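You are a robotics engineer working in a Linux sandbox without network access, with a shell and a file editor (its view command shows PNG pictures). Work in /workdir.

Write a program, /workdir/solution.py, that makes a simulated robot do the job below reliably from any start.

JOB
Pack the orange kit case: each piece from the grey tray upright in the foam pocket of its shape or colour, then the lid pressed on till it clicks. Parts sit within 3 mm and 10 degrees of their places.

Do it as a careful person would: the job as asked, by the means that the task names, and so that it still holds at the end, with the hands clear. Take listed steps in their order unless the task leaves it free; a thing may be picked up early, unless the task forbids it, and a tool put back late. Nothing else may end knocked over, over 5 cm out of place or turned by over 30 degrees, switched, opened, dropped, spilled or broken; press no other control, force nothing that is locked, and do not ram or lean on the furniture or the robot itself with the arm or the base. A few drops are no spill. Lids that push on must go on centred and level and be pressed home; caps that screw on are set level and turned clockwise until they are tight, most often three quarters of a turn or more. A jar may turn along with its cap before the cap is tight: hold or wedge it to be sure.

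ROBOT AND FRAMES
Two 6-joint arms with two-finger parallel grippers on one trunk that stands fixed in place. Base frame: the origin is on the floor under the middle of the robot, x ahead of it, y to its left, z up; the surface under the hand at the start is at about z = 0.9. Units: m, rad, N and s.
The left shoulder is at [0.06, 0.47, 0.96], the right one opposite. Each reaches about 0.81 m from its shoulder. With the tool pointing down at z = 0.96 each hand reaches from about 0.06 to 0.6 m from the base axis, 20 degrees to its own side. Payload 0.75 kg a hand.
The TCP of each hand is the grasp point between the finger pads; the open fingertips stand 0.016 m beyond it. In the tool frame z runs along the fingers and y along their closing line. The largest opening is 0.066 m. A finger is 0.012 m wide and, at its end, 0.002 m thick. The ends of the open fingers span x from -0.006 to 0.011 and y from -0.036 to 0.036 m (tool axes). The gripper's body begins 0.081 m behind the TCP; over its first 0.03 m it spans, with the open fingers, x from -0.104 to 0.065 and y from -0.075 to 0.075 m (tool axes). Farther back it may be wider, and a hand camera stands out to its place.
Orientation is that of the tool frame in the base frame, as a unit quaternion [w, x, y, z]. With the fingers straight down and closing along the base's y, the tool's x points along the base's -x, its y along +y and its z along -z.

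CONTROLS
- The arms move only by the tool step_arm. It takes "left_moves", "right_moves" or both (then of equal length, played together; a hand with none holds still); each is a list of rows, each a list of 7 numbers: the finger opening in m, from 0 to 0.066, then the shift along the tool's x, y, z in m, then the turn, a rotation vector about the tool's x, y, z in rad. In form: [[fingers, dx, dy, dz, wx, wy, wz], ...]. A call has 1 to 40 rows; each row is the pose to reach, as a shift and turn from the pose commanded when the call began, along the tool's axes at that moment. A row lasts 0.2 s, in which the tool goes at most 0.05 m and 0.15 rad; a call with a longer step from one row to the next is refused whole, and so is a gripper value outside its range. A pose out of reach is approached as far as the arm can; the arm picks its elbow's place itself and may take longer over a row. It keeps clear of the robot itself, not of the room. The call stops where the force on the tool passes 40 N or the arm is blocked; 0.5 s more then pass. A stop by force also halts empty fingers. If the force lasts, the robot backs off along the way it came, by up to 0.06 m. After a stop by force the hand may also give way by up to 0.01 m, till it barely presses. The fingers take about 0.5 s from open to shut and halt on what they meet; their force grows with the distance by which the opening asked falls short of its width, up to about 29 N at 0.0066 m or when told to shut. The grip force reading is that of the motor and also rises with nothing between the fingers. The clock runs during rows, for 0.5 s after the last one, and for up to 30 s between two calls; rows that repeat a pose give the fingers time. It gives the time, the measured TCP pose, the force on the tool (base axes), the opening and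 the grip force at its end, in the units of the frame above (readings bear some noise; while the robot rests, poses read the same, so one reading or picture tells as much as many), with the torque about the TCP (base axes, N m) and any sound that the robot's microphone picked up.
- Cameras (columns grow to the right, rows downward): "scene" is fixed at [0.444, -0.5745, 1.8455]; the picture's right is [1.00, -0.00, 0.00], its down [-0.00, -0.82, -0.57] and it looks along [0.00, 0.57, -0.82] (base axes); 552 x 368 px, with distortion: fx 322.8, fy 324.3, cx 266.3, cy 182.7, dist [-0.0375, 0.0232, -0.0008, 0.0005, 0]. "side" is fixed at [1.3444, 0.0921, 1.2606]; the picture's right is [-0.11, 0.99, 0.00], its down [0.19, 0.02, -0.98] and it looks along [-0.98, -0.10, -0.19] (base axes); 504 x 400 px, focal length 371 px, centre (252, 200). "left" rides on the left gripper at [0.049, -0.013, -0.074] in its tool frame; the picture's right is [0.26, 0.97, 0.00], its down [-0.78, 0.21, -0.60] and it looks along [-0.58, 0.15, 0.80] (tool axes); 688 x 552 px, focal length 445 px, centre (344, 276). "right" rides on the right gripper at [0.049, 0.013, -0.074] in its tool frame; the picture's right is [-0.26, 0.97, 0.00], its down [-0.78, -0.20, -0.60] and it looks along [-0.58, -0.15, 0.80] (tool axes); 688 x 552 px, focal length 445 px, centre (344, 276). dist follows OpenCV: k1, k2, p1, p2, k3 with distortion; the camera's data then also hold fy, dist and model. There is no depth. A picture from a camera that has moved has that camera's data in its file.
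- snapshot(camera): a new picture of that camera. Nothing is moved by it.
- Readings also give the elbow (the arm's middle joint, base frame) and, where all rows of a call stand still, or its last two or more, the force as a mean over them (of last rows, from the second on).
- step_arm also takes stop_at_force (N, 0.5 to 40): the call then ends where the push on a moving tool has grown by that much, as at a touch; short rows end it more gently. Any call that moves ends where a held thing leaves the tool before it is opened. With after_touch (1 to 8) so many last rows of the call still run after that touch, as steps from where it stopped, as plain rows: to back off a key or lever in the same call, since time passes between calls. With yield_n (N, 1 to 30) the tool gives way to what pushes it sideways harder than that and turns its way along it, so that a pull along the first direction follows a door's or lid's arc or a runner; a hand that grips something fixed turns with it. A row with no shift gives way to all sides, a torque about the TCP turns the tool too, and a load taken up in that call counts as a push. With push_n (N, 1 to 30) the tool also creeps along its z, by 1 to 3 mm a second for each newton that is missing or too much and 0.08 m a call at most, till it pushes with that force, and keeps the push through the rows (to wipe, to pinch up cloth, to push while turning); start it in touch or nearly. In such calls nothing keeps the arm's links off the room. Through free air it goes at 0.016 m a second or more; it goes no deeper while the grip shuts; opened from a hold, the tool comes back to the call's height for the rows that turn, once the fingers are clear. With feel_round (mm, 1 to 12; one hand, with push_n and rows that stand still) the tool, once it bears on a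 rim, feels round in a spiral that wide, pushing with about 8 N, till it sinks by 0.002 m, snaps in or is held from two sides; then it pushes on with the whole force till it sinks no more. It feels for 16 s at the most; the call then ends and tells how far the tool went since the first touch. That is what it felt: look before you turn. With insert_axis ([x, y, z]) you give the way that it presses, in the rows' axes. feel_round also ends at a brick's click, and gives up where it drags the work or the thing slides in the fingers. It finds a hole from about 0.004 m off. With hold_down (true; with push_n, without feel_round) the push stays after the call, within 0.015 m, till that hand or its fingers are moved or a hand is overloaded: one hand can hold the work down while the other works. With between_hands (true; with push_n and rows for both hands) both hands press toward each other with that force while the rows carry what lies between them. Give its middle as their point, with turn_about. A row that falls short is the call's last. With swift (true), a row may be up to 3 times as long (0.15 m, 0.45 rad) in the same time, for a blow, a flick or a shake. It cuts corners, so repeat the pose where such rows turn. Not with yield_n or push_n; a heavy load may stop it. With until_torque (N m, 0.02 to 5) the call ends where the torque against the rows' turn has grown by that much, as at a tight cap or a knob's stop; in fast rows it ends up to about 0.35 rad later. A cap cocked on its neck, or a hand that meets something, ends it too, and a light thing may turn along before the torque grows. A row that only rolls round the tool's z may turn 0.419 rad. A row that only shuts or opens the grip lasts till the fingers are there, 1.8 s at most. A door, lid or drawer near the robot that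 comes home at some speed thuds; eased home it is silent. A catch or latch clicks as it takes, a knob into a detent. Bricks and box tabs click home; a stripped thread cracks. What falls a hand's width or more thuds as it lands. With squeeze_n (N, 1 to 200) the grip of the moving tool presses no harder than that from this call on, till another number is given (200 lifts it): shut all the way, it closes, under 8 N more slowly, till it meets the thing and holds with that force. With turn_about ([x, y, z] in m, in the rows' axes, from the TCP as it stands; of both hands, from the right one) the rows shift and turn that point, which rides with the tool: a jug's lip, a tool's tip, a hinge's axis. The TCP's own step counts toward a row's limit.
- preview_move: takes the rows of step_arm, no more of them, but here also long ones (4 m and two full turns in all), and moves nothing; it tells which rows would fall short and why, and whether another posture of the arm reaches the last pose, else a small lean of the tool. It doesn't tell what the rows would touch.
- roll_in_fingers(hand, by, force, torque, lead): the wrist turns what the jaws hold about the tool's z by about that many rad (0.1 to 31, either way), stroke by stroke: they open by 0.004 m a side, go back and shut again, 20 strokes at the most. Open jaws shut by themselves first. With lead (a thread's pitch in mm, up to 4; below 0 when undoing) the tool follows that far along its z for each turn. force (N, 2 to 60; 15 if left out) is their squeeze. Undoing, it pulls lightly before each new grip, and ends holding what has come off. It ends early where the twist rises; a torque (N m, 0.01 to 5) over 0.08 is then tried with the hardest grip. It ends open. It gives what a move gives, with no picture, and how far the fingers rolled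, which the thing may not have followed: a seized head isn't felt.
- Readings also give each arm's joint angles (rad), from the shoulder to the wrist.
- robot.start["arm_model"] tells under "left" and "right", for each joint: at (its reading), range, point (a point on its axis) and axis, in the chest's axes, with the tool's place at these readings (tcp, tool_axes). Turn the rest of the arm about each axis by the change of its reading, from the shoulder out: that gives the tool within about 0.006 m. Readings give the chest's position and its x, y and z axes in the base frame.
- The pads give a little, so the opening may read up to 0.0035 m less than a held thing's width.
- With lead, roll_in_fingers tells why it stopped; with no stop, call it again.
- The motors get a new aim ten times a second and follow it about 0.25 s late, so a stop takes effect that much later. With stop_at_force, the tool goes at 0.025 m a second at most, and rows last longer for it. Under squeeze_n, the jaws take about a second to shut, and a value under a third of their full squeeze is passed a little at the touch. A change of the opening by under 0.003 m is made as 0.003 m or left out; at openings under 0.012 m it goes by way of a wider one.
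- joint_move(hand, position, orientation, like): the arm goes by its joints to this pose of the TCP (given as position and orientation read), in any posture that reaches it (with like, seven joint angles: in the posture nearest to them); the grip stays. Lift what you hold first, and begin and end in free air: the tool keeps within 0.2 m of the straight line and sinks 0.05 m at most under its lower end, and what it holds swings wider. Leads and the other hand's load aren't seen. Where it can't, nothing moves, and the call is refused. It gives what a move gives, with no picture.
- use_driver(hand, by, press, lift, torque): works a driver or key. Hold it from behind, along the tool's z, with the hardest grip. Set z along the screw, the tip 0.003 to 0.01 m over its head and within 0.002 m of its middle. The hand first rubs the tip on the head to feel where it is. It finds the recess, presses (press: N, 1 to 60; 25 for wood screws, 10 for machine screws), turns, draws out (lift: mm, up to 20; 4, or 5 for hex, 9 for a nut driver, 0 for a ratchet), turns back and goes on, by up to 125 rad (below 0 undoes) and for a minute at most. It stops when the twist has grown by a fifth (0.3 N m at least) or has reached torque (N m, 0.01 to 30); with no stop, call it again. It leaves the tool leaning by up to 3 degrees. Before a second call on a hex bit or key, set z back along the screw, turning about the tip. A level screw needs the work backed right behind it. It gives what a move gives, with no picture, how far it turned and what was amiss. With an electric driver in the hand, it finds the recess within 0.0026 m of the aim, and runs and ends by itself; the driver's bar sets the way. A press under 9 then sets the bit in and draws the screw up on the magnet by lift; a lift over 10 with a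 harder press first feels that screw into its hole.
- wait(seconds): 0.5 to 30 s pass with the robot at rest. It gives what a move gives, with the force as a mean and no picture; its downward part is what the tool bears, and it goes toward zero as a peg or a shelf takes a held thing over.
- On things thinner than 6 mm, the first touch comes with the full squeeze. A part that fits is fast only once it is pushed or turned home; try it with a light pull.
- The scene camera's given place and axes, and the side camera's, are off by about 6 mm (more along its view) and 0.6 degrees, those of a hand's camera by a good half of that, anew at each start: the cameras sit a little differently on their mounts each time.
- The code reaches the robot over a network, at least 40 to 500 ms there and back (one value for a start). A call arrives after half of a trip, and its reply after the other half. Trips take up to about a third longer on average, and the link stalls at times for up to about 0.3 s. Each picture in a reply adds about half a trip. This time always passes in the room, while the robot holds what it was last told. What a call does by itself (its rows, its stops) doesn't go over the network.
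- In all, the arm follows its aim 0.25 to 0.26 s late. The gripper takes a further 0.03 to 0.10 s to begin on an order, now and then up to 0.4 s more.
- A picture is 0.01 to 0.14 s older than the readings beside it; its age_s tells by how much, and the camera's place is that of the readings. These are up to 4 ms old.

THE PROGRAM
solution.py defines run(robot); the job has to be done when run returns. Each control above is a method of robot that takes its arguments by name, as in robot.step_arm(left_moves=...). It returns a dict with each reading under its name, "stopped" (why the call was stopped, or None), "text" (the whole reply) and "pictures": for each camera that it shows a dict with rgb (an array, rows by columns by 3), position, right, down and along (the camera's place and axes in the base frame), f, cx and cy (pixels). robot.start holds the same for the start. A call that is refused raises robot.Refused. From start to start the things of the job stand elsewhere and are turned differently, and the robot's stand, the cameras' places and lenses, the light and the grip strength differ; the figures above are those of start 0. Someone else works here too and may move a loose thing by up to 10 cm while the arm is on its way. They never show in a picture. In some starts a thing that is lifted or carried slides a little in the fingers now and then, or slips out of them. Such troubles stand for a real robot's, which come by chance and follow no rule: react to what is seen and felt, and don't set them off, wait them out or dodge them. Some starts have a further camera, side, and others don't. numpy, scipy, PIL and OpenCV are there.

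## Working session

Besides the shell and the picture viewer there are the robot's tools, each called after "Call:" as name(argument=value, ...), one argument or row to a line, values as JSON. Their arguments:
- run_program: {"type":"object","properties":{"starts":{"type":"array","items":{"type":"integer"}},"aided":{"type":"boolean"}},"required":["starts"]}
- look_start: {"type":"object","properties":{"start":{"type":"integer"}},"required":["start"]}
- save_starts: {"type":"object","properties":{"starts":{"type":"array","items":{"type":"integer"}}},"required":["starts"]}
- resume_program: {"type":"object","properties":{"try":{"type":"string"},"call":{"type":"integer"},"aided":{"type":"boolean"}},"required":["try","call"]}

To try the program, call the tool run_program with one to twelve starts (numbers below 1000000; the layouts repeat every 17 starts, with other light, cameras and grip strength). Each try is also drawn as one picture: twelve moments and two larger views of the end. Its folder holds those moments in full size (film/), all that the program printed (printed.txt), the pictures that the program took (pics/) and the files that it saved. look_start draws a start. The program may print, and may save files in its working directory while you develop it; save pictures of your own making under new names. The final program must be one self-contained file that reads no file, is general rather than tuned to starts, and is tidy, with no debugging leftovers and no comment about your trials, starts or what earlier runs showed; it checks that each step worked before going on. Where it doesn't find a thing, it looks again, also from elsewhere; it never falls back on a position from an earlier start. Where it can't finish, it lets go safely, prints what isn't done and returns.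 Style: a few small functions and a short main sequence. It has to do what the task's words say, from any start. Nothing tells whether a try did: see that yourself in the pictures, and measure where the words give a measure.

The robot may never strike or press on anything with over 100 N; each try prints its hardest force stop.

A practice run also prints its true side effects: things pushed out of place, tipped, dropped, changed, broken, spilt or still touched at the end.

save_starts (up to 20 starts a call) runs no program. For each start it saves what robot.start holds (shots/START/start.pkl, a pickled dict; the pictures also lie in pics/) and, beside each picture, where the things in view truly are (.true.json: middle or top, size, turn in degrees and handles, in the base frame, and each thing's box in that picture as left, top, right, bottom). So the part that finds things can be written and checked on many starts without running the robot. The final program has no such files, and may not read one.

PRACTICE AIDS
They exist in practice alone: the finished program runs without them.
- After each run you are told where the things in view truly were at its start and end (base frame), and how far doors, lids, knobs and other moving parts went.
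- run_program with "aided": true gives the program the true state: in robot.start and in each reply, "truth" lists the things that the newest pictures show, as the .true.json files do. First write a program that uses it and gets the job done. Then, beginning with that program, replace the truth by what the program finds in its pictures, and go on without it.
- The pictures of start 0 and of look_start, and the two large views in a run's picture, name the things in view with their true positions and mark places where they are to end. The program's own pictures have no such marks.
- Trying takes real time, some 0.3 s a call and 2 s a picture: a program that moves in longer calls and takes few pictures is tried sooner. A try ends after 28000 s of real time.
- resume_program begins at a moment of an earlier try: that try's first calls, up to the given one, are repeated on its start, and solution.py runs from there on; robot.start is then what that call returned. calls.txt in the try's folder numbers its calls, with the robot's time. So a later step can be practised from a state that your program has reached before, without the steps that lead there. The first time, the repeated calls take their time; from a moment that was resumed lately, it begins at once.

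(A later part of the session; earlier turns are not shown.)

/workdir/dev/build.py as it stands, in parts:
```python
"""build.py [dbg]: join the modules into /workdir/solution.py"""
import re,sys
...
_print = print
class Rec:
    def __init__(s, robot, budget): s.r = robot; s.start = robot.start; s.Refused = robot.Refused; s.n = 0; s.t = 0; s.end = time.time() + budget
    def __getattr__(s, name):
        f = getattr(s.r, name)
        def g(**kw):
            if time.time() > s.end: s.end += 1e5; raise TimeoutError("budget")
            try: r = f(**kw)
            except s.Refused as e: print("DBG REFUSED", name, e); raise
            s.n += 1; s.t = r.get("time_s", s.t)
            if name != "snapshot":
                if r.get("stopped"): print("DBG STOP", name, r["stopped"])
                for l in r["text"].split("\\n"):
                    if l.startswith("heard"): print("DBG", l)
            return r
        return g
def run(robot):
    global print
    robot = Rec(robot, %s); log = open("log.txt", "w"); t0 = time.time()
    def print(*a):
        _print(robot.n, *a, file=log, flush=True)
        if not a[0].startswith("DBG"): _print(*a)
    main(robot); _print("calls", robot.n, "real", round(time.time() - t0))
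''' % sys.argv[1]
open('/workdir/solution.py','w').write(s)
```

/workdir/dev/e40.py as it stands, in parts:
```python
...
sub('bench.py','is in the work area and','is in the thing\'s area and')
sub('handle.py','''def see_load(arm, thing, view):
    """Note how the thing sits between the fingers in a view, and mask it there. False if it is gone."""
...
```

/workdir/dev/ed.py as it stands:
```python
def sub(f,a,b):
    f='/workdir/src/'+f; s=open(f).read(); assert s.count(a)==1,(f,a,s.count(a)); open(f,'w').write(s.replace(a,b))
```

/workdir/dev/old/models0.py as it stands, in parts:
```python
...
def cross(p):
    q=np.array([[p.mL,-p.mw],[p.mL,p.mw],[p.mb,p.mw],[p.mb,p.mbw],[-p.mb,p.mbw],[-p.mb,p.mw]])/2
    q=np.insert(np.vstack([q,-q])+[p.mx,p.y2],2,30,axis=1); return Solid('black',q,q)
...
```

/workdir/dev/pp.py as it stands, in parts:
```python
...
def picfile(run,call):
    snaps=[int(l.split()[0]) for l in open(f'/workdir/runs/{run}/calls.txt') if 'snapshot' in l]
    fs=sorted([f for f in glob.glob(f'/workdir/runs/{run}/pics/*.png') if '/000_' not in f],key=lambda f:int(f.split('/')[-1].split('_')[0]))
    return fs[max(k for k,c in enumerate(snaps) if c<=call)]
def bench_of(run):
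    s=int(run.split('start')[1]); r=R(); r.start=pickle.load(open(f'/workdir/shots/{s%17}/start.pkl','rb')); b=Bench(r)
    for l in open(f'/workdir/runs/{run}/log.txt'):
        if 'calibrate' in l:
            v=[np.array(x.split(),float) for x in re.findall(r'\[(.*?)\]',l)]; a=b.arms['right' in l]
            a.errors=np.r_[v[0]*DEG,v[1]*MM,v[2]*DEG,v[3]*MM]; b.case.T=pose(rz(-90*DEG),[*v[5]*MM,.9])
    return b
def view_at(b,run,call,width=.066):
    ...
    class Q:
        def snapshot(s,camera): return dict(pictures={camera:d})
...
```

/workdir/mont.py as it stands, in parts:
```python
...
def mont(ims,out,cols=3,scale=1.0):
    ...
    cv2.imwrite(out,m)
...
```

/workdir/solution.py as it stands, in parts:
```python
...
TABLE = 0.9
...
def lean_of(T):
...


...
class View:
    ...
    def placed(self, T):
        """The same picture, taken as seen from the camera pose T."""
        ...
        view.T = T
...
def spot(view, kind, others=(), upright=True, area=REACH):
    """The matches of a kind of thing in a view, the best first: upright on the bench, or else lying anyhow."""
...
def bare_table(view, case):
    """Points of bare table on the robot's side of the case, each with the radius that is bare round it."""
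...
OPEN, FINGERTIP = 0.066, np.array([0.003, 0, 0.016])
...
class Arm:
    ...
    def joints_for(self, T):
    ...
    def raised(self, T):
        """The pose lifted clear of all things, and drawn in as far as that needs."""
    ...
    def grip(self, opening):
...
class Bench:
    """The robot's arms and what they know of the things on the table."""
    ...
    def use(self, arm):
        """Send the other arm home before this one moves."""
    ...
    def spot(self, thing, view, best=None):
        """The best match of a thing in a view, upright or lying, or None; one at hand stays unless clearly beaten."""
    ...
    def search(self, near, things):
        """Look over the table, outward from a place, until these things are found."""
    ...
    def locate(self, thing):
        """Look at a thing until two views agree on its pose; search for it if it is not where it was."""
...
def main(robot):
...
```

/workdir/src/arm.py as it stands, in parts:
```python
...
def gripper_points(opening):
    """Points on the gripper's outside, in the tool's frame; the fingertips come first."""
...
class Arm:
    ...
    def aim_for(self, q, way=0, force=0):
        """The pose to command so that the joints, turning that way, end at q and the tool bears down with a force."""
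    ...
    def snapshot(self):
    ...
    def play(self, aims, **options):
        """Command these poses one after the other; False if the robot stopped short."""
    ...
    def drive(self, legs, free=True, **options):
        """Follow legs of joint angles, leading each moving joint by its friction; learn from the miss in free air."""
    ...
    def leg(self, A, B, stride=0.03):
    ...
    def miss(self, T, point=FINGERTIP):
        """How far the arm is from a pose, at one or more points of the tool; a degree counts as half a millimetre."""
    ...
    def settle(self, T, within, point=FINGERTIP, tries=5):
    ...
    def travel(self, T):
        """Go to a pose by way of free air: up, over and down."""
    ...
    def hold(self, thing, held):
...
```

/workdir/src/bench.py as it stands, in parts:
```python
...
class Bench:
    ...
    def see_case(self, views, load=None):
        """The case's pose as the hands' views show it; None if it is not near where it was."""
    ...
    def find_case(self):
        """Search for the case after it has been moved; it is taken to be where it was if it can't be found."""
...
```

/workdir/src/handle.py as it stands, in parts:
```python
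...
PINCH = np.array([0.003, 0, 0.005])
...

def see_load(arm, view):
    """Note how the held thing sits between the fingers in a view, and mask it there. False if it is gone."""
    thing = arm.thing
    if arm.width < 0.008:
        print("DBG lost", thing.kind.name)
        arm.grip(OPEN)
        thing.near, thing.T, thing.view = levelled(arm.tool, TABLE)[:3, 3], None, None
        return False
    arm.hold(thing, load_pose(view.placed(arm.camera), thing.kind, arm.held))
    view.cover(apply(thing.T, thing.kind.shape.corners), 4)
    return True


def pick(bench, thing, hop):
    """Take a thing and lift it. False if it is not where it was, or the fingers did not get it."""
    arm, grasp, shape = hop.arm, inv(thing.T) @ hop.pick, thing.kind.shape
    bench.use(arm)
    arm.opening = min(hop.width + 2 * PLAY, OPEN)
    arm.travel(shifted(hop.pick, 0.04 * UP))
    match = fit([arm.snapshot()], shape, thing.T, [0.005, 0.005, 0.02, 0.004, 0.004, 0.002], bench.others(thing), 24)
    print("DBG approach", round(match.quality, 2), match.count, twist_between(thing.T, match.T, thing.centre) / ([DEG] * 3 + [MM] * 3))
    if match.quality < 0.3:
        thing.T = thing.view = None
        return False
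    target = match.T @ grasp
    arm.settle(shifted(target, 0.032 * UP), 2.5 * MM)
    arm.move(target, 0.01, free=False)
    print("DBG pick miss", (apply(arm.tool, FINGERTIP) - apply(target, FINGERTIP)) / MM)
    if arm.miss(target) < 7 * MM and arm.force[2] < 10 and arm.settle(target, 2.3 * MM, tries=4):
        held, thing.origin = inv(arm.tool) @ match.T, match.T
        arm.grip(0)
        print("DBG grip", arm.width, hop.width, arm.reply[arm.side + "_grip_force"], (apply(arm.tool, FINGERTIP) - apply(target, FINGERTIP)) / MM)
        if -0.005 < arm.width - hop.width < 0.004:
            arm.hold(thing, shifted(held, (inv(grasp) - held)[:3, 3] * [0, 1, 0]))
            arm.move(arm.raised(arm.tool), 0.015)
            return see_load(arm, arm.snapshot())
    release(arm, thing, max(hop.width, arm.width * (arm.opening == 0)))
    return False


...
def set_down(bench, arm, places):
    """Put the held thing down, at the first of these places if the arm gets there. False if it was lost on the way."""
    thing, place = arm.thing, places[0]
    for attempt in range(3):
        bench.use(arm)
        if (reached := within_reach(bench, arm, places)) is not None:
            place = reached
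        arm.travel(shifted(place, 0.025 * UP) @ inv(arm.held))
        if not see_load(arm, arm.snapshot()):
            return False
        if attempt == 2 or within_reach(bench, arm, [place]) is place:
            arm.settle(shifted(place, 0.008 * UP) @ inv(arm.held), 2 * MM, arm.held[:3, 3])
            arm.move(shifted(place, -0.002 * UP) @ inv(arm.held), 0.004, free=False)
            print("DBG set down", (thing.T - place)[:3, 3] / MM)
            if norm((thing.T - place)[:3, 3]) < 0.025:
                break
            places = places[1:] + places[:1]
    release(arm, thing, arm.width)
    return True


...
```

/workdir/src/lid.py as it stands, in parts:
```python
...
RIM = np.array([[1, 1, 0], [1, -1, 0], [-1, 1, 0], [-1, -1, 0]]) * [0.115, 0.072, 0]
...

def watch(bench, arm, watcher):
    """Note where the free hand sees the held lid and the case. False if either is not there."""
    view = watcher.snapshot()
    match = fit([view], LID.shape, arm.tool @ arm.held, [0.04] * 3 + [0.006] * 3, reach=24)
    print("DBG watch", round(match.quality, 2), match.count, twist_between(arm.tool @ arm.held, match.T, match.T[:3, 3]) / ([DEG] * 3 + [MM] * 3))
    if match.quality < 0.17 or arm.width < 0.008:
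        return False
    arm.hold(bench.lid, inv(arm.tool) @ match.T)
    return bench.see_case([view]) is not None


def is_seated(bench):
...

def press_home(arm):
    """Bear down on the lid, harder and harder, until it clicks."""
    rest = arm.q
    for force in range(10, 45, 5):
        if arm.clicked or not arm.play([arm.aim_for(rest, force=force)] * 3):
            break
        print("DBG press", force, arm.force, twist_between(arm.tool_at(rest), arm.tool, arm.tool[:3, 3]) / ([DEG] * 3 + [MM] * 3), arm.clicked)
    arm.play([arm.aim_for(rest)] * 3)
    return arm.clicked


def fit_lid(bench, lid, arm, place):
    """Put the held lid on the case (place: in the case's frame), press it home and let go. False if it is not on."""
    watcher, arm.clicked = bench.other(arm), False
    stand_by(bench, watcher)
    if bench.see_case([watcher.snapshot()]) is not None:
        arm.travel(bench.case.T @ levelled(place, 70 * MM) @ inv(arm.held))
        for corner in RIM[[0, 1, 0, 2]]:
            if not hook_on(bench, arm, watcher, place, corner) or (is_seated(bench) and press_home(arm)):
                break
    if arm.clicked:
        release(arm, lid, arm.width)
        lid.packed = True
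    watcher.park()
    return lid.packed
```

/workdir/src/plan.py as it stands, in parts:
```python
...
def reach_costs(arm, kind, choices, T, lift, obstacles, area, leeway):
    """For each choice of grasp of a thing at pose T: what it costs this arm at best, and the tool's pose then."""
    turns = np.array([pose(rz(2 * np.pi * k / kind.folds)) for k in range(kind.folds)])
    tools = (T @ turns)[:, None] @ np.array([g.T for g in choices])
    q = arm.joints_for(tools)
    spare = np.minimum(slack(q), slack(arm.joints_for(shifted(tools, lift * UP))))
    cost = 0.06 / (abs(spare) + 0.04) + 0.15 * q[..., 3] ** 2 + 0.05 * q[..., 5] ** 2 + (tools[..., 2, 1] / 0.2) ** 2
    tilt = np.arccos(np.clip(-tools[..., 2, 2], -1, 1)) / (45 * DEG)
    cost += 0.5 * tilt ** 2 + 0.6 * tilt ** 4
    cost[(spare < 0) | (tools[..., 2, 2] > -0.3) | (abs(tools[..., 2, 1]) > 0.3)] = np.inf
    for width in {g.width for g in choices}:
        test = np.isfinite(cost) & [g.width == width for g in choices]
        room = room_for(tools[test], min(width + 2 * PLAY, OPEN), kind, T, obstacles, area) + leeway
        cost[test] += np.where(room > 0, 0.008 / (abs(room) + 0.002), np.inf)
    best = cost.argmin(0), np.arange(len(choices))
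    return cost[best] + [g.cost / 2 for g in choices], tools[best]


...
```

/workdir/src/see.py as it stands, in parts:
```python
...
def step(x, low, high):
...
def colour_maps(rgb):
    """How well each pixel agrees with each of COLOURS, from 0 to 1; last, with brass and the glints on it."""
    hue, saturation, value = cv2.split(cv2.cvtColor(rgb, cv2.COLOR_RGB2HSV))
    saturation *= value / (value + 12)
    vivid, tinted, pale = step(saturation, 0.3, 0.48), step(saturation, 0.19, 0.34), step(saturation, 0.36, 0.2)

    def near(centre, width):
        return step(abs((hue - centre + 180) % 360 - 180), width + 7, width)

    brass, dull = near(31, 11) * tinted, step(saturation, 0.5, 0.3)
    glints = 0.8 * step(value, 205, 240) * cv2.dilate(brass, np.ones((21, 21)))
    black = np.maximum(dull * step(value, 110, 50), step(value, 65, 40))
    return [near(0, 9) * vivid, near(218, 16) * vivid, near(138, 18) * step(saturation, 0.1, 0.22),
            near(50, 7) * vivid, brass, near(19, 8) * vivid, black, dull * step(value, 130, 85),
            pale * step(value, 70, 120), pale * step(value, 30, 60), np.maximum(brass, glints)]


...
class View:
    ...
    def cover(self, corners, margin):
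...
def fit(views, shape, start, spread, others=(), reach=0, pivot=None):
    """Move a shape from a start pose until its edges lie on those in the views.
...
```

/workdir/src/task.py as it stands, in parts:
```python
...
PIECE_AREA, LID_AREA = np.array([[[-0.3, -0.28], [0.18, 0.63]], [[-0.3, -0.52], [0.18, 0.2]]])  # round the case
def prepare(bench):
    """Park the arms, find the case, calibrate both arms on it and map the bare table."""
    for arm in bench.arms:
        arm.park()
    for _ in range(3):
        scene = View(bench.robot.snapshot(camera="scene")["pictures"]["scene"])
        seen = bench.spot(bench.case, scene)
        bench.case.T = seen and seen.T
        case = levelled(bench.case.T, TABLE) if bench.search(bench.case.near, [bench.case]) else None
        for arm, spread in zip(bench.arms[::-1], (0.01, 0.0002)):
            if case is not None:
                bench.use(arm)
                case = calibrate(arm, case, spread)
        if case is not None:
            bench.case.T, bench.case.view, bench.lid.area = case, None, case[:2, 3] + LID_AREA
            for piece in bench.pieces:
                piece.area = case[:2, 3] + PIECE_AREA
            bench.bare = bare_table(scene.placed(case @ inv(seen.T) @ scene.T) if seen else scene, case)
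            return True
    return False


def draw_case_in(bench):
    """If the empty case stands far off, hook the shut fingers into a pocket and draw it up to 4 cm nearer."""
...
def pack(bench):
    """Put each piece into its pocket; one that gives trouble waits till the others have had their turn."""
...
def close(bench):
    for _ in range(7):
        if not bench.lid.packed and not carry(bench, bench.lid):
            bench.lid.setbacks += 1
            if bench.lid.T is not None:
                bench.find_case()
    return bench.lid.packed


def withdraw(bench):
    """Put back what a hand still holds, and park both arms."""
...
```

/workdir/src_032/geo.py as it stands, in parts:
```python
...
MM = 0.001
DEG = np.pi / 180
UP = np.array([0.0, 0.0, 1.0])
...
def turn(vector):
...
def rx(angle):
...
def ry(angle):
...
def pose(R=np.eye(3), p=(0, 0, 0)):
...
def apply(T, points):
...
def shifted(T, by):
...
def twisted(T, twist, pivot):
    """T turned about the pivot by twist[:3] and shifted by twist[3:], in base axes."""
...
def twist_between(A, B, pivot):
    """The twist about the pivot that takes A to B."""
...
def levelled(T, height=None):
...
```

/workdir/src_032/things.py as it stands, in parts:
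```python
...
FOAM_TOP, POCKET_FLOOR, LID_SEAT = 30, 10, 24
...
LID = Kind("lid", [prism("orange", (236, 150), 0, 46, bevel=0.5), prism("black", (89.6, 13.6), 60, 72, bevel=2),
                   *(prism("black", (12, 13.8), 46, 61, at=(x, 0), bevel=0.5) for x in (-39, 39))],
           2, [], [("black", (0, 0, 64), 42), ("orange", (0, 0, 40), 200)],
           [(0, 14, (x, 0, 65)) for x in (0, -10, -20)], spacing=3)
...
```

View /workdir/v/a.png

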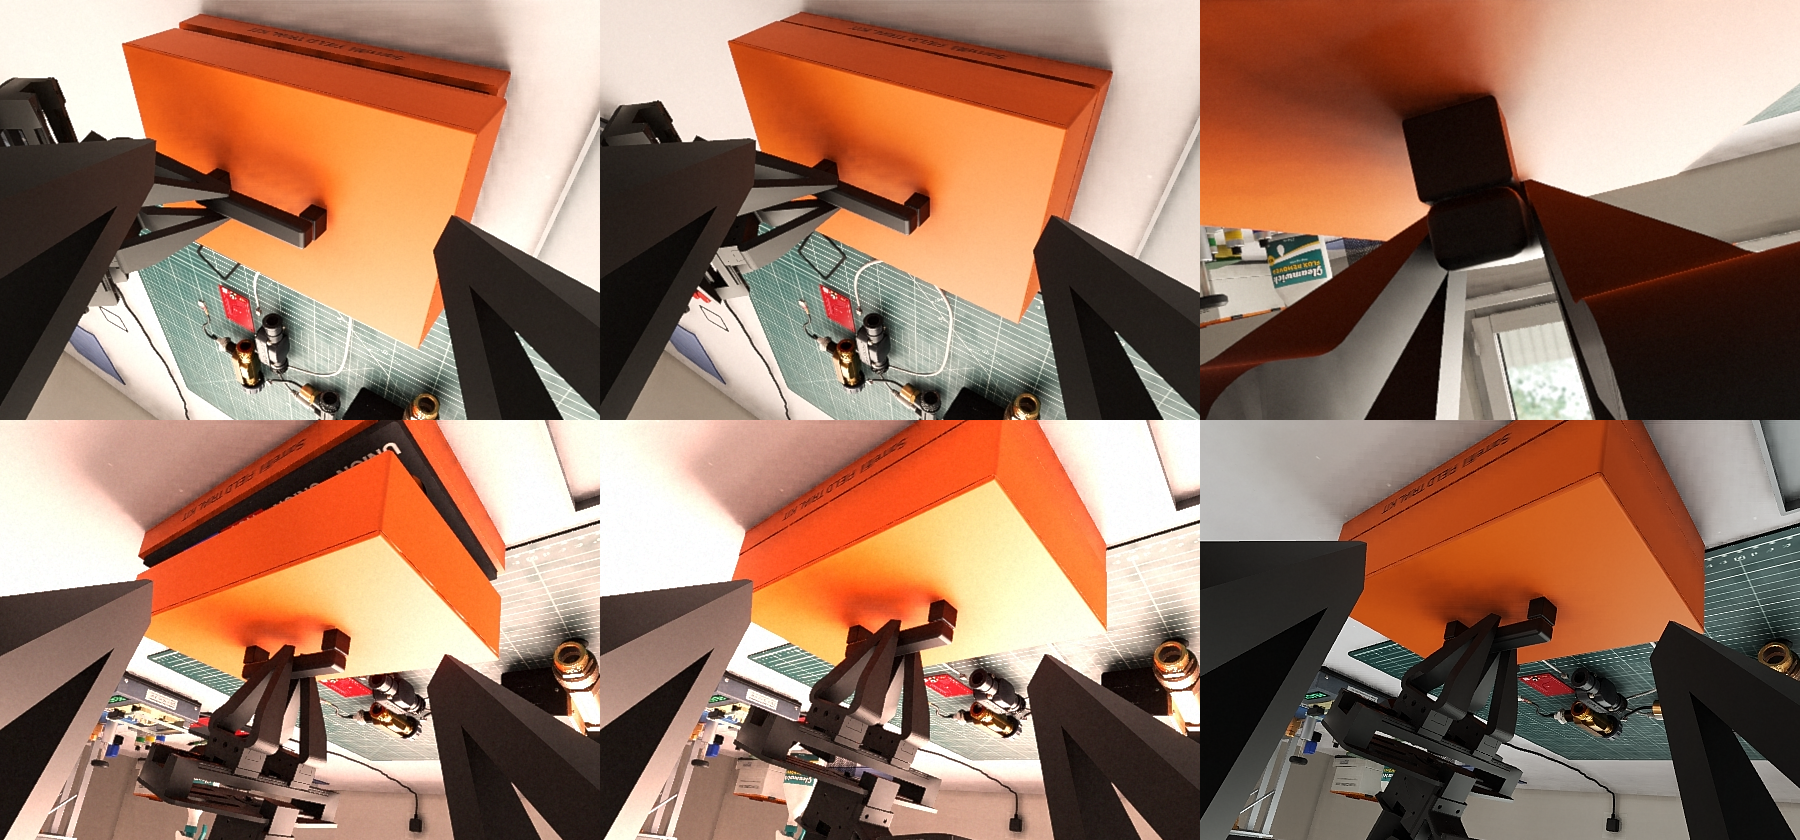

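```bash
cd /workdir/dev; python - <<'E'
from ed import sub
sub('see.py','''    black = np.maximum(dull''','''    orange = np.maximum(near(19, 8) * vivid, near(31, 13) * tinted * step(value, 215, 240))
    black = np.maximum(dull''')
sub('see.py','''near(50, 7) * vivid, brass, near(19, 8) * vivid, black,''','''near(50, 7) * vivid, brass, orange, black,''')
E
python u37.py 035_start45 035_start49 035_start35 035_start40
```

```text
45 465 [65.5 63.1 68.5 66.2] 0.56 [65.3 67.8 62.7 65.2] 3 0.56 [65.3 67.8 62.7 65.1] [ 0. -0.] 0.3s
45 498 [56.3 54.  72.2 69.9] 0.56 [68.6 71.5 53.4 56.3] 0 0.56 [68.6 71.5 53.4 56.3] [0. 0.] 0.3s
45 501 [41.4 50.3 37.5 46.3] 0.23 [32.2 39.7 35.5 43.1] 8 0.39 [44.2 37.2 49.9 42.9] [4.9 0.5] 0.3s
45 503 [33.5 41.3 40.5 48.3] 0.40 [47.4 39.8 41.2 33.5] 3 0.43 [47.1 40.  40.3 33.1] [0.5 0.6] 0.3s
45 505 [23.8 22.8 28.1 27.2] 0.46 [24.  23.8 24.6 24.4] 9 0.46 [24.  23.8 24.6 24.4] [ 0. -0.] 0.3s
45 509 [70.  71.2 66.7 68. ] 0.57 [66.5 66.3 70.7 70.5] 7 0.57 [66.5 66.3 70.8 70.5] [-0.  0.] 0.3s
45 513 [30.6 27.  31.1 27.5] 0.44 [26.3 30.4 24.9 29. ] 1 0.47 [23.6 26.5 25.7 28.6] [ 1.3 -4.6] 0.3s
45 515 [10.2  9.3 18.9 18. ] 0.29 [12.9 13.1 21.  21.1] 2 0.39 [51.5 44.8 51.5 44.9] [8.1 6.6] 0.3s
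45 517 [-7.9  4.2 -8.5  3.5] 0.29 [-21.8  -2.4 -24.8  -5.3] 9 0.43 [28.5 36.2 29.6 37.3] [-2.8  0.4] 0.3s
45 576 [66.6 65.5 62.5 61.4] 0.53 [65.  65.1 62.3 62.3] 8 0.54 [65.  65.1 62.3 62.4] [-0.  0.] 0.3s
45 578 [49.3 54.8 59.2 64.7] 0.54 [47.2 54.5 58.1 65.4] 6 0.54 [47.2 54.5 58.1 65.5] [-0.  0.] 0.3s
45 582 [33.1 40.7 41.  48.7] 0.50 [30.9 40.6 40.7 50.3] 7 0.50 [30.9 40.6 40.7 50.4] [-0.  0.] 0.3s
45 584 [28.7 28.5 22.8 22.6] 0.39 [26.9 28.1 22.4 23.6] 2 0.39 [26.8 28.1 22.5 23.7] [-0.  0.] 0.3s
45 588 [68.9 67.  73.8 72. ] 0.54 [66.6 66.7 72.7 72.8] 8 0.54 [66.6 66.7 72.8 72.9] [-0.  0.] 0.3s
45 591 [41.9 36.  49.2 43.3] 0.50 [41.  35.3 49.2 43.4] 7 0.51 [41.  35.2 49.2 43.4] [-0.  0.] 0.3s
45 593 [39.3 31.9 48.  40.6] 0.49 [38.1 31.2 47.2 40.3] 2 0.49 [38.1 31.2 47.2 40.4] [-0.  0.] 0.3s
45 595 [28.1 27.7 24.5 24.1] 0.38 [26.5 27.1 26.2 26.8] 1 0.38 [26.6 27.1 25.9 26.4] [ 0.1 -0.1] 0.3s
45 599 [72.5 67.4 73.5 68.4] 0.49 [70.4 66.9 72.7 69.3] 5 0.49 [71.1 66.6 72.8 68.4] [ 0.2 -0.2] 0.3s
45 601 [35.3 43.4 43.  51.2] 0.50 [32.8 43.3 42.7 53.1] 1 0.50 [32.9 43.3 42.6 53. ] [ 0.  -0.1] 0.3s
49 373 [65.5 66.8 65.8 67. ] 0.46 [64.2 65.  66.1 66.8] 7 0.46 [64.2 64.9 66.1 66.9] [0. 0.] 0.2s
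49 376 [36.2 44.  44.5 52.2] 0.47 [34.9 42.3 44.4 51.8] 1 0.47 [34.9 42.3 44.4 51.8] [ 0. -0.] 0.3s
49 379 [32.4 40.  40.1 47.6] 0.47 [31.1 38.3 40.2 47.4] 2 0.47 [31.1 38.3 40.2 47.4] [-0.  0.] 0.3s
49 381 [27.1 24.4 24.5 21.7] 0.29 [24.5 25.3 24.4 25.2] 9 0.29 [24.5 25.3 24.4 25.2] [-0. -0.] 0.3s
35 339 [73.  72.4 74.2 73.6] 0.62 [73.5 72.8 74.6 73.9] 6 0.62 [73.5 72.7 74.7 73.9] [-0.  0.] 0.3s
35 343 [36.6 44.4 45.1 52.9] 0.61 [37.1 44.8 45.4 53.1] 9 0.61 [37.9 44.1 45.2 51.4] [ 0.4 -0.6] 0.3s
35 346 [32.  39.8 40.4 48.2] 0.61 [32.6 40.3 40.7 48.4] 8 0.61 [32.3 40.3 41.1 49.1] [-0.2  0.2] 0.3s
35 348 [26.3 27.7 23.4 24.8] 0.46 [26.7 28.1 24.1 25.6] 5 0.46 [26.8 28.1 24.  25.3] [ 0.1 -0.1] 0.2s
40 325 [70.7 67.8 74.6 71.7] 0.54 [70.3 71.9 69.3 70.9] 0 0.54 [70.3 71.9 69.3 70.9] [0. 0.] 0.2s
40 327 [34.6 43.  40.6 49.1] 0.50 [49.3 40.4 43.5 34.7] 3 0.50 [49.3 40.4 43.5 34.7] [ 0. -0.] 0.2s
40 329 [34.4 41.8 41.4 48.7] 0.47 [48.8 41.2 42.  34.5] 5 0.48 [49.  41.1 42.4 34.4] [0.1 0.1] 0.3s
40 331 [24.8 24.8 25.  25. ] 0.40 [25.3 24.6 25.3 24.6] 1 0.40 [25.3 24.6 25.3 24.6] [ 0. -0.] 0.2s
```

```bash
cd /workdir/dev; cat > u38.py <<'E'
from pp import *
ims=[cv2.resize(cv2.imread(picfile('035_start45',c))[40:320,20:400],None,fx=1.5,fy=1.5) for c in (465,467,509,513,515,517)]
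mont(ims,'/workdir/v/a.png',3,1)
E
python u38.py; sed -n '459,470p;505,517p' ../runs/035_start45/calls.txt | tr '\n' ';'
```

```text
459 1036.0 s step_arm;460 1036.1 s snapshot;461 1043.3 s step_arm;462 1044.5 s step_arm;463 1045.8 s step_arm;464 1047.0 s step_arm;465 1047.1 s snapshot;466 1048.7 s step_arm;467 1048.8 s snapshot;468 1053.5 s step_arm;469 1061.2 s step_arm;470 1061.3 s snapshot;505 1131.1 s snapshot;506 1132.8 s step_arm;507 1134.0 s step_arm;508 1135.3 s step_arm;509 1135.4 s snapshot;510 1137.0 s step_arm;511 1138.3 s step_arm;512 1139.5 s step_arm;513 1139.7 s snapshot;514 1141.0 s step_arm;515 1141.2 s snapshot;516 1148.2 s step_arm;517 1148.3 s snapshot;
```

View /workdir/v/a.png

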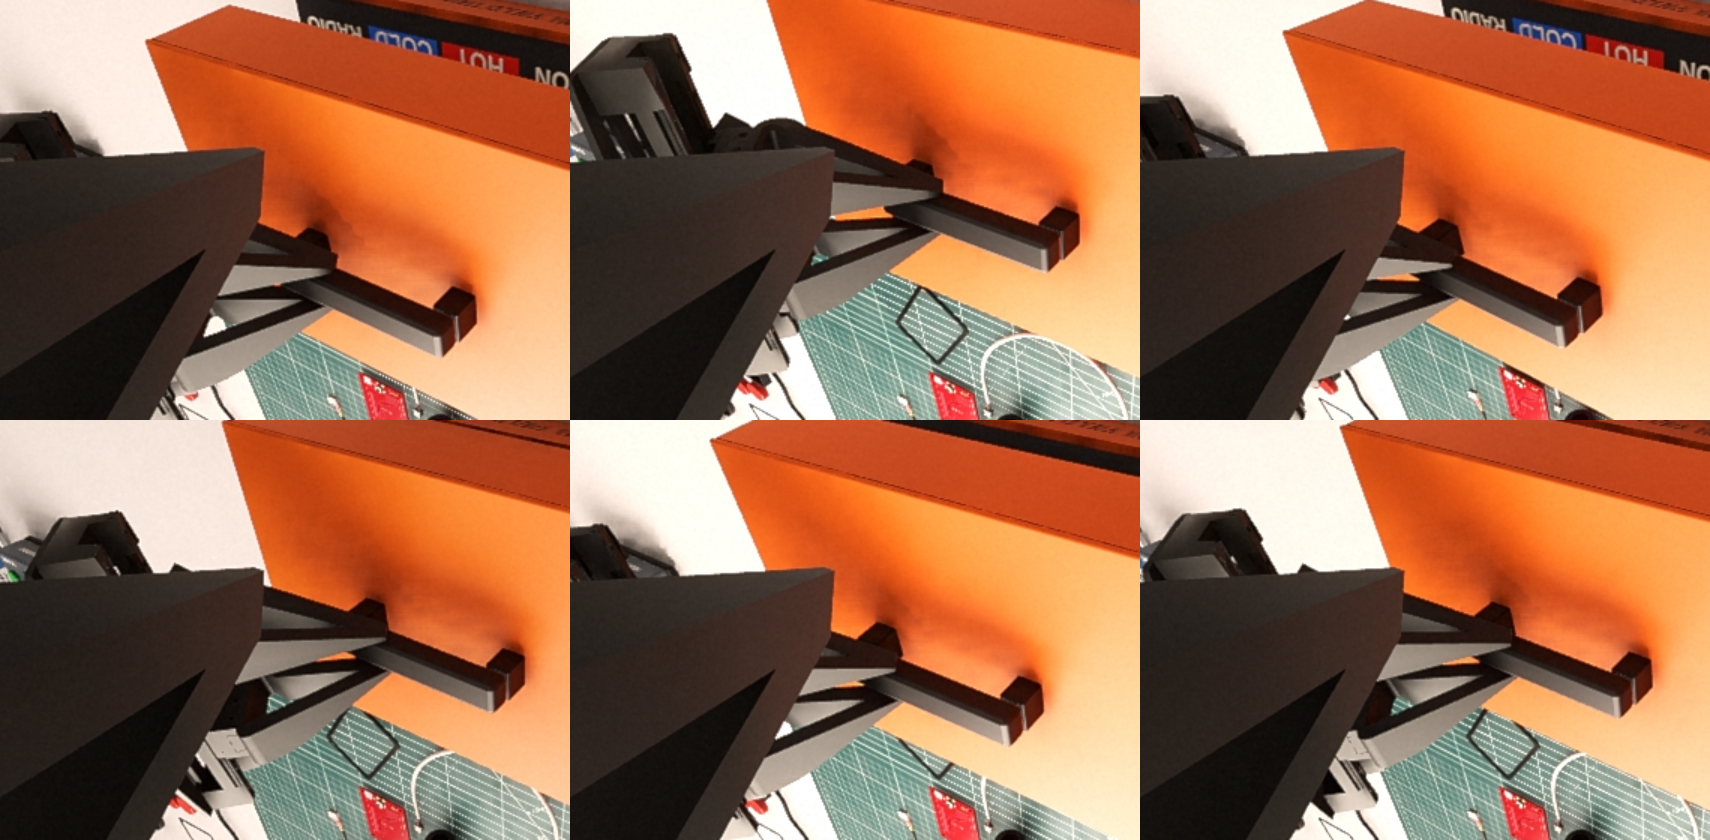

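```bash
cd /workdir/dev; cp -r ../src ../src_035; python - <<'E'
from ed import sub
s=open('/workdir/src/lid.py').read()
a=s.index('def watch('); b=s.index('def press_home')
s=s[:a]+'''def rim_gaps(bench, T):
    """How far the corners of a lid at this pose stand above the case's rim."""
    return apply(inv(bench.case.T) @ T, RIM)[:, 2] - LID_SEAT * MM


def watch(bench, arm, watcher, place):
    """Note where the free hand sees the held lid and the case. False if either is not there."""
    view = watcher.snapshot()
    t = arm.tool; arm.snapshot(); print("DBG drift", (arm.tool - t)[:3, 3] / MM, arm.q / DEG, arm.reply[arm.side + "_joint angles"], arm.force, arm.trim / DEG)
    view.cover(apply(arm.tool, gripper_points(arm.width)), 1)
    starts = [shifted(arm.tool @ twisted(arm.held, [0, pitch * DEG, 0, 0, 0, 0], PINCH), rise * MM * UP)
              for pitch in (0, -8, 8) for rise in (0, -12, 12)] + [bench.case.T @ place]
    matches = [fit([view], LID.shape, T, [0.04] * 3 + [0.006] * 3, reach=24) for T in starts]
    match = max(matches, key=lambda m: (rim_gaps(bench, m.T).min() > -0.007) * (m.quality + 0.03 * (m is matches[0])))
    print("DBG watch", round(match.quality, 2), round(matches[0].quality, 2), match.count, twist_between(arm.tool @ arm.held, match.T, match.T[:3, 3]) / ([DEG] * 3 + [MM] * 3))
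    if match.quality < 0.2 or arm.width < 0.008:
        return False
    arm.hold(bench.lid, inv(arm.tool) @ match.T)
    print("DBG rim", (inv(bench.case.T) @ bench.lid.T)[:3, 3] / MM, rim_gaps(bench, bench.lid.T) / MM + LID_SEAT)
    return bench.see_case([view]) is not None


def hook_on(bench, arm, watcher, place, corner):
    """Dip one corner of the lid beside the foam, draw it in and lay the lid level. False if sight is lost."""
    def tool_at(out, height, tilt=1):
        outward = np.sign(corner)
        R = turn(np.cross(UP, outward * [2, 3, 0]) * tilt * DEG)
        lid = pose(R, corner - R @ corner + out * MM * outward)
        return bench.case.T @ levelled(place, height * MM) @ lid @ inv(arm.held)

    for stage in [(0, 70, 0)] + [(3, 34)] * 4:
        arm.settle(tool_at(*stage), 2.5 * MM, apply(arm.held, RIM), tries=3)
        if not watch(bench, arm, watcher, place):
            return False
        if arm.miss(tool_at(3, 34), apply(arm.held, RIM)) < 4 * MM:
            break
    path = [arm.tool, tool_at(3, 21), tool_at(-6, 21), tool_at(-6, 13, 0), tool_at(0, 10, 0)]
    arm.drive([arm.leg(A, B, 0.003) for A, B in zip(path, path[1:])], free=False)
    return watch(bench, arm, watcher, place)


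'''+s[b:]
open('/workdir/src/lid.py','w').write(s)
sub('lid.py','''    if bench.see_case([watcher.snapshot()]) is not None:
        arm.travel(bench.case.T @ levelled(place, 70 * MM) @ inv(arm.held))
        for corner in RIM[[0, 1, 0, 2]]:
            if not hook_on(bench, arm, watcher, place, corner) or (is_seated(bench) and press_home(arm)):
                break
''','''    if bench.see_case([watcher.snapshot()]) is None:
        bench.find_case()
        return False
    arm.travel(bench.case.T @ levelled(place, 70 * MM) @ inv(arm.held))
    for corner in RIM[[0, 1, 0, 2]]:
        if arm.clicked or not hook_on(bench, arm, watcher, place, corner):
            break
        if rim_gaps(bench, lid.T).max() < 6.5 * MM:
            press_home(arm)
''')
sub('lid.py','''    arm.play([arm.aim_for(rest)] * 3)
    return arm.clicked
''','''    arm.play([arm.aim_for(rest)] * 3)
''')
sub('task.py','''            bench.lid.setbacks += 1
            if bench.lid.T is not None:
                bench.find_case()
    return bench.lid.packed
''','''            bench.lid.setbacks += 1
''')
sub('handle.py','if match.quality < 0.3:\n        thing.T = thing.view','if match.quality < (0.12 if thing.setbacks else 0.25):\n        thing.T = thing.view')
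sub('handle.py','[:3, 3]) < 0.025:','[:3, 3]) < 0.007:')
sub('things.py','''           2, [], [("black", (0, 0, 64), 42)''','''           2, [ry(12 * DEG), rx(18 * DEG)], [("black", (0, 0, 64), 42)''')
sub('plan.py','(abs(tools[..., 2, 1]) > 0.3)]','(abs(tools[..., 2, 1]) > 0.45)]')
E
grep -n "def run" -A16 ../src/task.py; cat ../src/shape.py | sed -n 1,97p
```

```text
165:def run(robot):
166-    bench = Bench(robot)
167-    try:
168-        if prepare(bench):
169-            bench.locate(bench.lid)
170-            draw_case_in(bench)
171-            if pack(bench):
172-                close(bench)
173-    except Exception as error:
174-        print("Stopped by an error:", repr(error))
175-        import traceback, sys; print("DBG", traceback.format_exc())
176-    withdraw(bench)
177-    undone = [thing.kind.name for thing in bench.pieces + [bench.lid] if not thing.packed]
178-    print("Not in place: " + ", ".join(undone) if undone else "The case is packed and its lid has clicked shut.")
from geo import *
# ---------------------------------------------------------------- shapes

COLOURS = ["red", "blue", "green", "yellow", "brass", "orange", "black", "foam", "white", "grey"]


def outline(size, at=(0, 0), inset=0.0):
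    """Corners of a circle (one number: its diameter) or of a rectangle, in mm."""
    if np.isscalar(size):
        a = np.arange(32) * np.pi / 16
        return np.c_[np.cos(a), np.sin(a)] * (size / 2 - inset) * 1.003 + at
    return np.array([[1, 1], [-1, 1], [-1, -1], [1, -1]]) * (np.array(size) / 2 - inset) + at


class Solid:
    """A convex prism between two polygons (mm), grown by a bevel; flat ones are mere marks."""

    def __init__(self, colour, foot, top, bevel=0.0):
        self.colour, self.bevel = colour, bevel * MM
        self.foot, self.top = foot * MM, top * MM
        self.flat = np.allclose(foot, top)
        along = np.roll(self.top, -1, 0) - self.top
        self.cap = unit(np.cross(along[0], along[1]))
        self.sides = unit(np.cross(along, self.cap if self.flat else self.top - self.foot))
        self.normals = np.vstack([self.sides, self.cap, -self.cap])
        self.corners = np.vstack([self.foot, self.top])
        self.offsets = (self.corners @ self.normals.T).max(0) + 0.55 * self.bevel

    def edges(self, spacing):
        """Rows of point, direction, both faces' normals, sharpness, bevel and colour along the edges."""
        rows, n = [], len(self.top)
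        for i in range(n):
            side = self.sides[i]
            lines = [(self.top[i], self.top[(i + 1) % n], self.cap, side, True)]
            if not self.flat:
                lines += [(self.foot[i], self.foot[(i + 1) % n], -self.cap, side, True),
                          (self.foot[i], self.top[i], self.sides[i - 1], side, n < 8)]
            for a, b, one, other, sharp in lines:
                count = int(norm(b - a) / spacing + 0.7071) or 1
                rest = [*unit(b - a), *one, *other, -1 if self.flat else sharp, self.bevel, COLOURS.index(self.colour)]
                rows += [[*(a + (b - a) * (k + 0.5) / count), *rest] for k in range(count)]
        return rows


def prism(colour, size, z0, z1=None, at=(0, 0), bevel=0.0, top=None, axes=np.eye(3)):
    ends = [(size, z0 + bevel), (top or size, z0 if z1 is None else z1 - bevel)]
    foot, head = (np.insert(outline(s, at, bevel), 2, z, axis=1) @ axes.T for s, z in ends)
    return Solid(colour, foot, head, bevel)


class Shape:
    """What a thing looks like: solids in its own frame, whose origin is the middle of its foot."""

    def __init__(self, solids, spacing=1.5):
        self.solids = [s for s in solids if not s.flat]
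        self.edges = np.array([row for s in solids for row in s.edges(spacing * MM)])
        self.corners = np.vstack([s.corners for s in self.solids])
        self.centre = (self.corners.min(0) + self.corners.max(0)) / 2
        self.radius = norm(self.corners - self.centre, axis=1).max() + 2 * MM

    def contour(self, eye):
        """Points on the edges that an eye sees, their outward normals, colours, and which are creases."""
        e = self.edges
        ray = unit(e[:, :3] - eye)
        one, other = (ray * e[:, 6:9]).sum(1) < 0, (ray * e[:, 9:12]).sum(1) < 0
        crease = one & other & (e[:, 12] > 0)
        keep = np.where(e[:, 12] < 0, one, (one != other) | crease)
        e, ray, crease = e[keep], ray[keep], crease[keep]
        middle = unit(e[:, 6:9] * (e[:, 12:13] >= 0) + e[:, 9:12])
        out = unit(np.cross(e[:, 3:6], ray))
        out *= np.where((out * middle).sum(1) < 0, -1, 1)[:, None]
        points = e[:, :3] + e[:, 13:14] * np.where(crease[:, None], middle, out)
        seen = ~self.hides(eye, points)
        return points[seen], out[seen], e[seen, 14].astype(int), crease[seen]

    def hides(self, eye, points, grow=-0.3 * MM):
        """Which points lie behind or inside this shape, seen from the eye."""
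        hidden = np.zeros(len(points), bool)
        near = np.flatnonzero(norm(np.cross(unit(points - eye), self.centre - eye), axis=1) < self.radius)
        for solid in self.solids if len(near) else ():
            rate = (points[near] - eye) @ solid.normals.T
            t = (solid.offsets + grow - solid.normals @ eye) / np.where(rate == 0, 1e-12, rate)
            enter, leave = np.where(rate < 0, t, 0).max(1), np.where(rate >= 0, t, 1).min(1)
            hidden[near] |= enter < np.minimum(leave, 1)
        return hidden

    def distance(self, points):
        """How far points in the shape's frame are from it, its solids taken as boxes and cylinders."""
        nearest = np.full(len(points), np.inf)
        for solid in self.solids:
            low, high = solid.corners.min(0) - solid.bevel, solid.corners.max(0) + solid.bevel
            off = abs(points - (low + high) / 2)
            if len(solid.top) > 4 and solid.cap[2] > 0.9:
                off[:, :2] = norm(off[:, :2], axis=1, keepdims=True) * [1, 0]
            off -= (high - low) / 2
            nearest = np.minimum(nearest, norm(np.maximum(off, 0), axis=1) + np.minimum(off.max(1), 0))
        return nearest
```

```bash
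cd /workdir/dev; python - <<'E'
from ed import sub
sub('handle.py','''def see_load(arm, view):
    """Note how the held thing sits between the fingers in a view, and mask it there. False if it is gone."""
    thing = arm.thing
    if arm.width < 0.008:
        print("DBG lost", thing.kind.name)
        arm.grip(OPEN)
        thing.near, thing.T, thing.view = levelled(arm.tool, TABLE)[:3, 3], None, None
        return False
''','''def still_holds(arm):
    """Whether the load is still between the fingers; if not, it is to be searched for under the hand."""
    if (thing := arm.thing) and arm.width < 0.008:
        print("DBG lost", thing.kind.name)
        arm.grip(OPEN)
        thing.near, thing.T, thing.view = levelled(arm.tool, TABLE)[:3, 3], None, None
    return arm.thing is not None


def see_load(arm, view):
    """Note how the held thing sits between the fingers in a view, and mask it there. False if it is gone."""
    if not still_holds(arm):
        return False
    thing = arm.thing
''')
sub('lid.py','''    view = watcher.snapshot()
    t = arm''','''    if not still_holds(arm):
        return False
    view = watcher.snapshot()
    t = arm''')
sub('lid.py','if match.quality < 0.2 or arm.width < 0.008:','if match.quality < 0.2:')
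sub('lid.py','if arm.clicked or not hook_on(bench, arm, watcher, place, corner):','if arm.clicked or not (still_holds(arm) and hook_on(bench, arm, watcher, place, corner)):')
sub('task.py','''def run(robot):
    bench = Bench(robot)
    try:
        if prepare(bench):
            bench.locate(bench.lid)
            draw_case_in(bench)
            if pack(bench):
                close(bench)
    except Exception as error:
        print("Stopped by an error:", repr(error))
        import traceback, sys; print("DBG", traceback.format_exc())
    withdraw(bench)
''','''def run(robot):
    bench = Bench(robot)
    for _ in range(3):
        try:
            if (bench.bare or prepare(bench)) and pack(bench):
                close(bench)
            break
        except Exception as error:
            print("Interrupted by", repr(error))
            import traceback, sys; print("DBG", traceback.format_exc())
        finally:
            withdraw(bench)
''')
sub('task.py','''            bench.bare = bare_table(scene.placed(case @ inv(seen.T) @ scene.T) if seen else scene, case)
''','''            bench.bare = bare_table(scene.placed(case @ inv(seen.T) @ scene.T) if seen else scene, case)
            bench.locate(bench.lid)
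            draw_case_in(bench)
''')
sub('task.py','"""Park the arms, find the case, calibrate both arms on it and map the bare table."""','"""Find the case, calibrate both arms on it, map the bare table, find the lid and bring the case within reach."""')
s=open('build.py').read()
s=s.replace('raise TimeoutError("budget")','raise Budget()').replace('class Rec:','class Budget(BaseException): pass\nclass Rec:').replace('''    main(robot); _print(''','''    try: main(robot)
    except Budget: print("BUDGET OVER")
    _print(''').replace("open('/workdir/solution.py','w').write(s)","for f in sys.argv[2:]: s+=open(f).read()\nopen('/workdir/solution.py','w').write(s)")
open('build.py','w').write(s)
open('f_lid.py','w').write('''
_fit_lid = fit_lid
def fit_lid(bench, lid, arm, place):
    if not hasattr(bench, "faulted"):
        bench.faulted = True
        s = np.random.default_rng(int(abs(bench.case.T[0, 3]) * 1e7)).uniform(0.35, 1.0)
        goal = arm.raised(bench.case.T @ levelled(place, 70 * MM) @ inv(arm.held))
        bench.use(arm); arm.travel(arm.raised(arm.tool_at((1 - s) * arm.q + s * arm.joints_for(goal))))
        print("DBG FAULT lid dropped", s, (inv(bench.case.T) @ lid.T)[:3, 3] / MM)
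        arm.opening = 0.03; arm.play([arm.aim] * 3); arm.opening = 0; arm.play([arm.aim])
        still_holds(arm); return False
    return _fit_lid(bench, lid, arm, place)
''')
E
cat > u39.py <<'E'
from pp import *
# false positives / time of lid spotting in hand views of real runs
for run in sys.argv[1:]:
    b=bench_of(run); L=open(f'/workdir/runs/{run}/log.txt').read().split('\n'); b.lid.area=b.case.T[:2,3]+LID_AREA
    calls=[int(l.split()[0]) for l in L if re.search('locate lid|found lid|seated',l)]
    for c in calls:
        v=view_at(b,run,c); t0=time.time(); m=b.spot(b.lid,v)
        print(run[-2:],c,m and (round(m.quality,2),m.count,m.T[:3,3]/MM,round(lean_of(m.T)/DEG,1)),'%.1fs'%(time.time()-t0))
E
python u39.py 035_start34 035_start49 | cut -c1-110 | head -70
```

```text
34 39 (np.float64(0.59), 462, array([ 541.1, -257.1,  900.1]), np.float64(0.9)) 2.4s
34 41 (np.float64(0.73), 390, array([ 542.4, -257.4,  900.5]), np.float64(0.9)) 1.2s
34 73 None 2.3s
34 106 None 8.4s
34 147 None 7.3s
34 170 None 4.1s
34 197 None 1.0s
34 220 None 0.0s
34 244 None 0.0s
34 268 None 1.1s
34 273 None 0.0s
34 273 None 0.0s
34 273 None 0.0s
34 273 None 0.0s
34 273 None 0.0s
34 273 None 0.0s
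34 273 None 0.0s
34 273 None 0.0s
34 276 (np.float64(0.57), 419, array([ 541.6, -257.3,  900.9]), np.float64(0.6)) 4.4s
34 280 (np.float64(0.62), 395, array([ 542.7, -258.6,  900.6]), np.float64(2.1)) 2.4s
34 282 (np.float64(0.74), 437, array([ 542.6, -258.5,  901. ]), np.float64(0.9)) 1.3s
34 286 (np.float64(0.62), 393, array([ 542.4, -258.8,  900.6]), np.float64(2.1)) 2.3s
34 288 (np.float64(0.73), 440, array([ 542.6, -258.5,  900.9]), np.float64(0.8)) 1.5s
34 292 (np.float64(0.62), 392, array([ 542.5, -258.9,  900.4]), np.float64(2.1)) 2.3s
34 294 (np.float64(0.73), 437, array([ 542.5, -258.3,  901. ]), np.float64(0.9)) 1.6s
34 298 (np.float64(0.62), 392, array([ 542.5, -258.8,  900.7]), np.float64(2.0)) 2.3s
34 300 (np.float64(0.74), 437, array([ 542.3, -258.4,  900.9]), np.float64(0.8)) 1.5s
34 304 (np.float64(0.62), 393, array([ 542.4, -258.7,  900.7]), np.float64(2.1)) 2.2s
34 306 (np.float64(0.74), 440, array([ 542.4, -258.5,  901. ]), np.float64(0.8)) 1.4s
34 310 (np.float64(0.62), 394, array([ 542.4, -258.7,  900.5]), np.float64(2.0)) 2.1s
34 312 (np.float64(0.74), 440, array([ 542.4, -258.4,  901. ]), np.float64(0.8)) 1.5s
49 39 (np.float64(0.61), 272, array([ 461.1, -347.4,  901.2]), np.float64(1.5)) 6.4s
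49 41 (np.float64(0.69), 461, array([ 461.2, -347.5,  901. ]), np.float64(1.4)) 2.3s
49 98 None 7.4s
49 126 None 6.2s
49 177 None 4.0s
49 202 None 8.9s
49 246 None 0.0s
49 299 None 1.1s
49 323 None 7.8s
49 351 None 6.3s
49 355 None 2.1s
49 355 None 2.0s
49 355 None 2.1s
49 355 None 2.1s
49 355 None 2.0s
49 355 None 1.9s
49 355 None 1.9s
49 355 None 2.2s
49 359 (np.float64(0.64), 349, array([ 461.3, -347.5,  901.1]), np.float64(1.3)) 6.4s
```

```bash
cd /workdir/dev; python build.py 3500 f_lid.py; cd ..; python -c "import solution"
```

```text
(no output)
```

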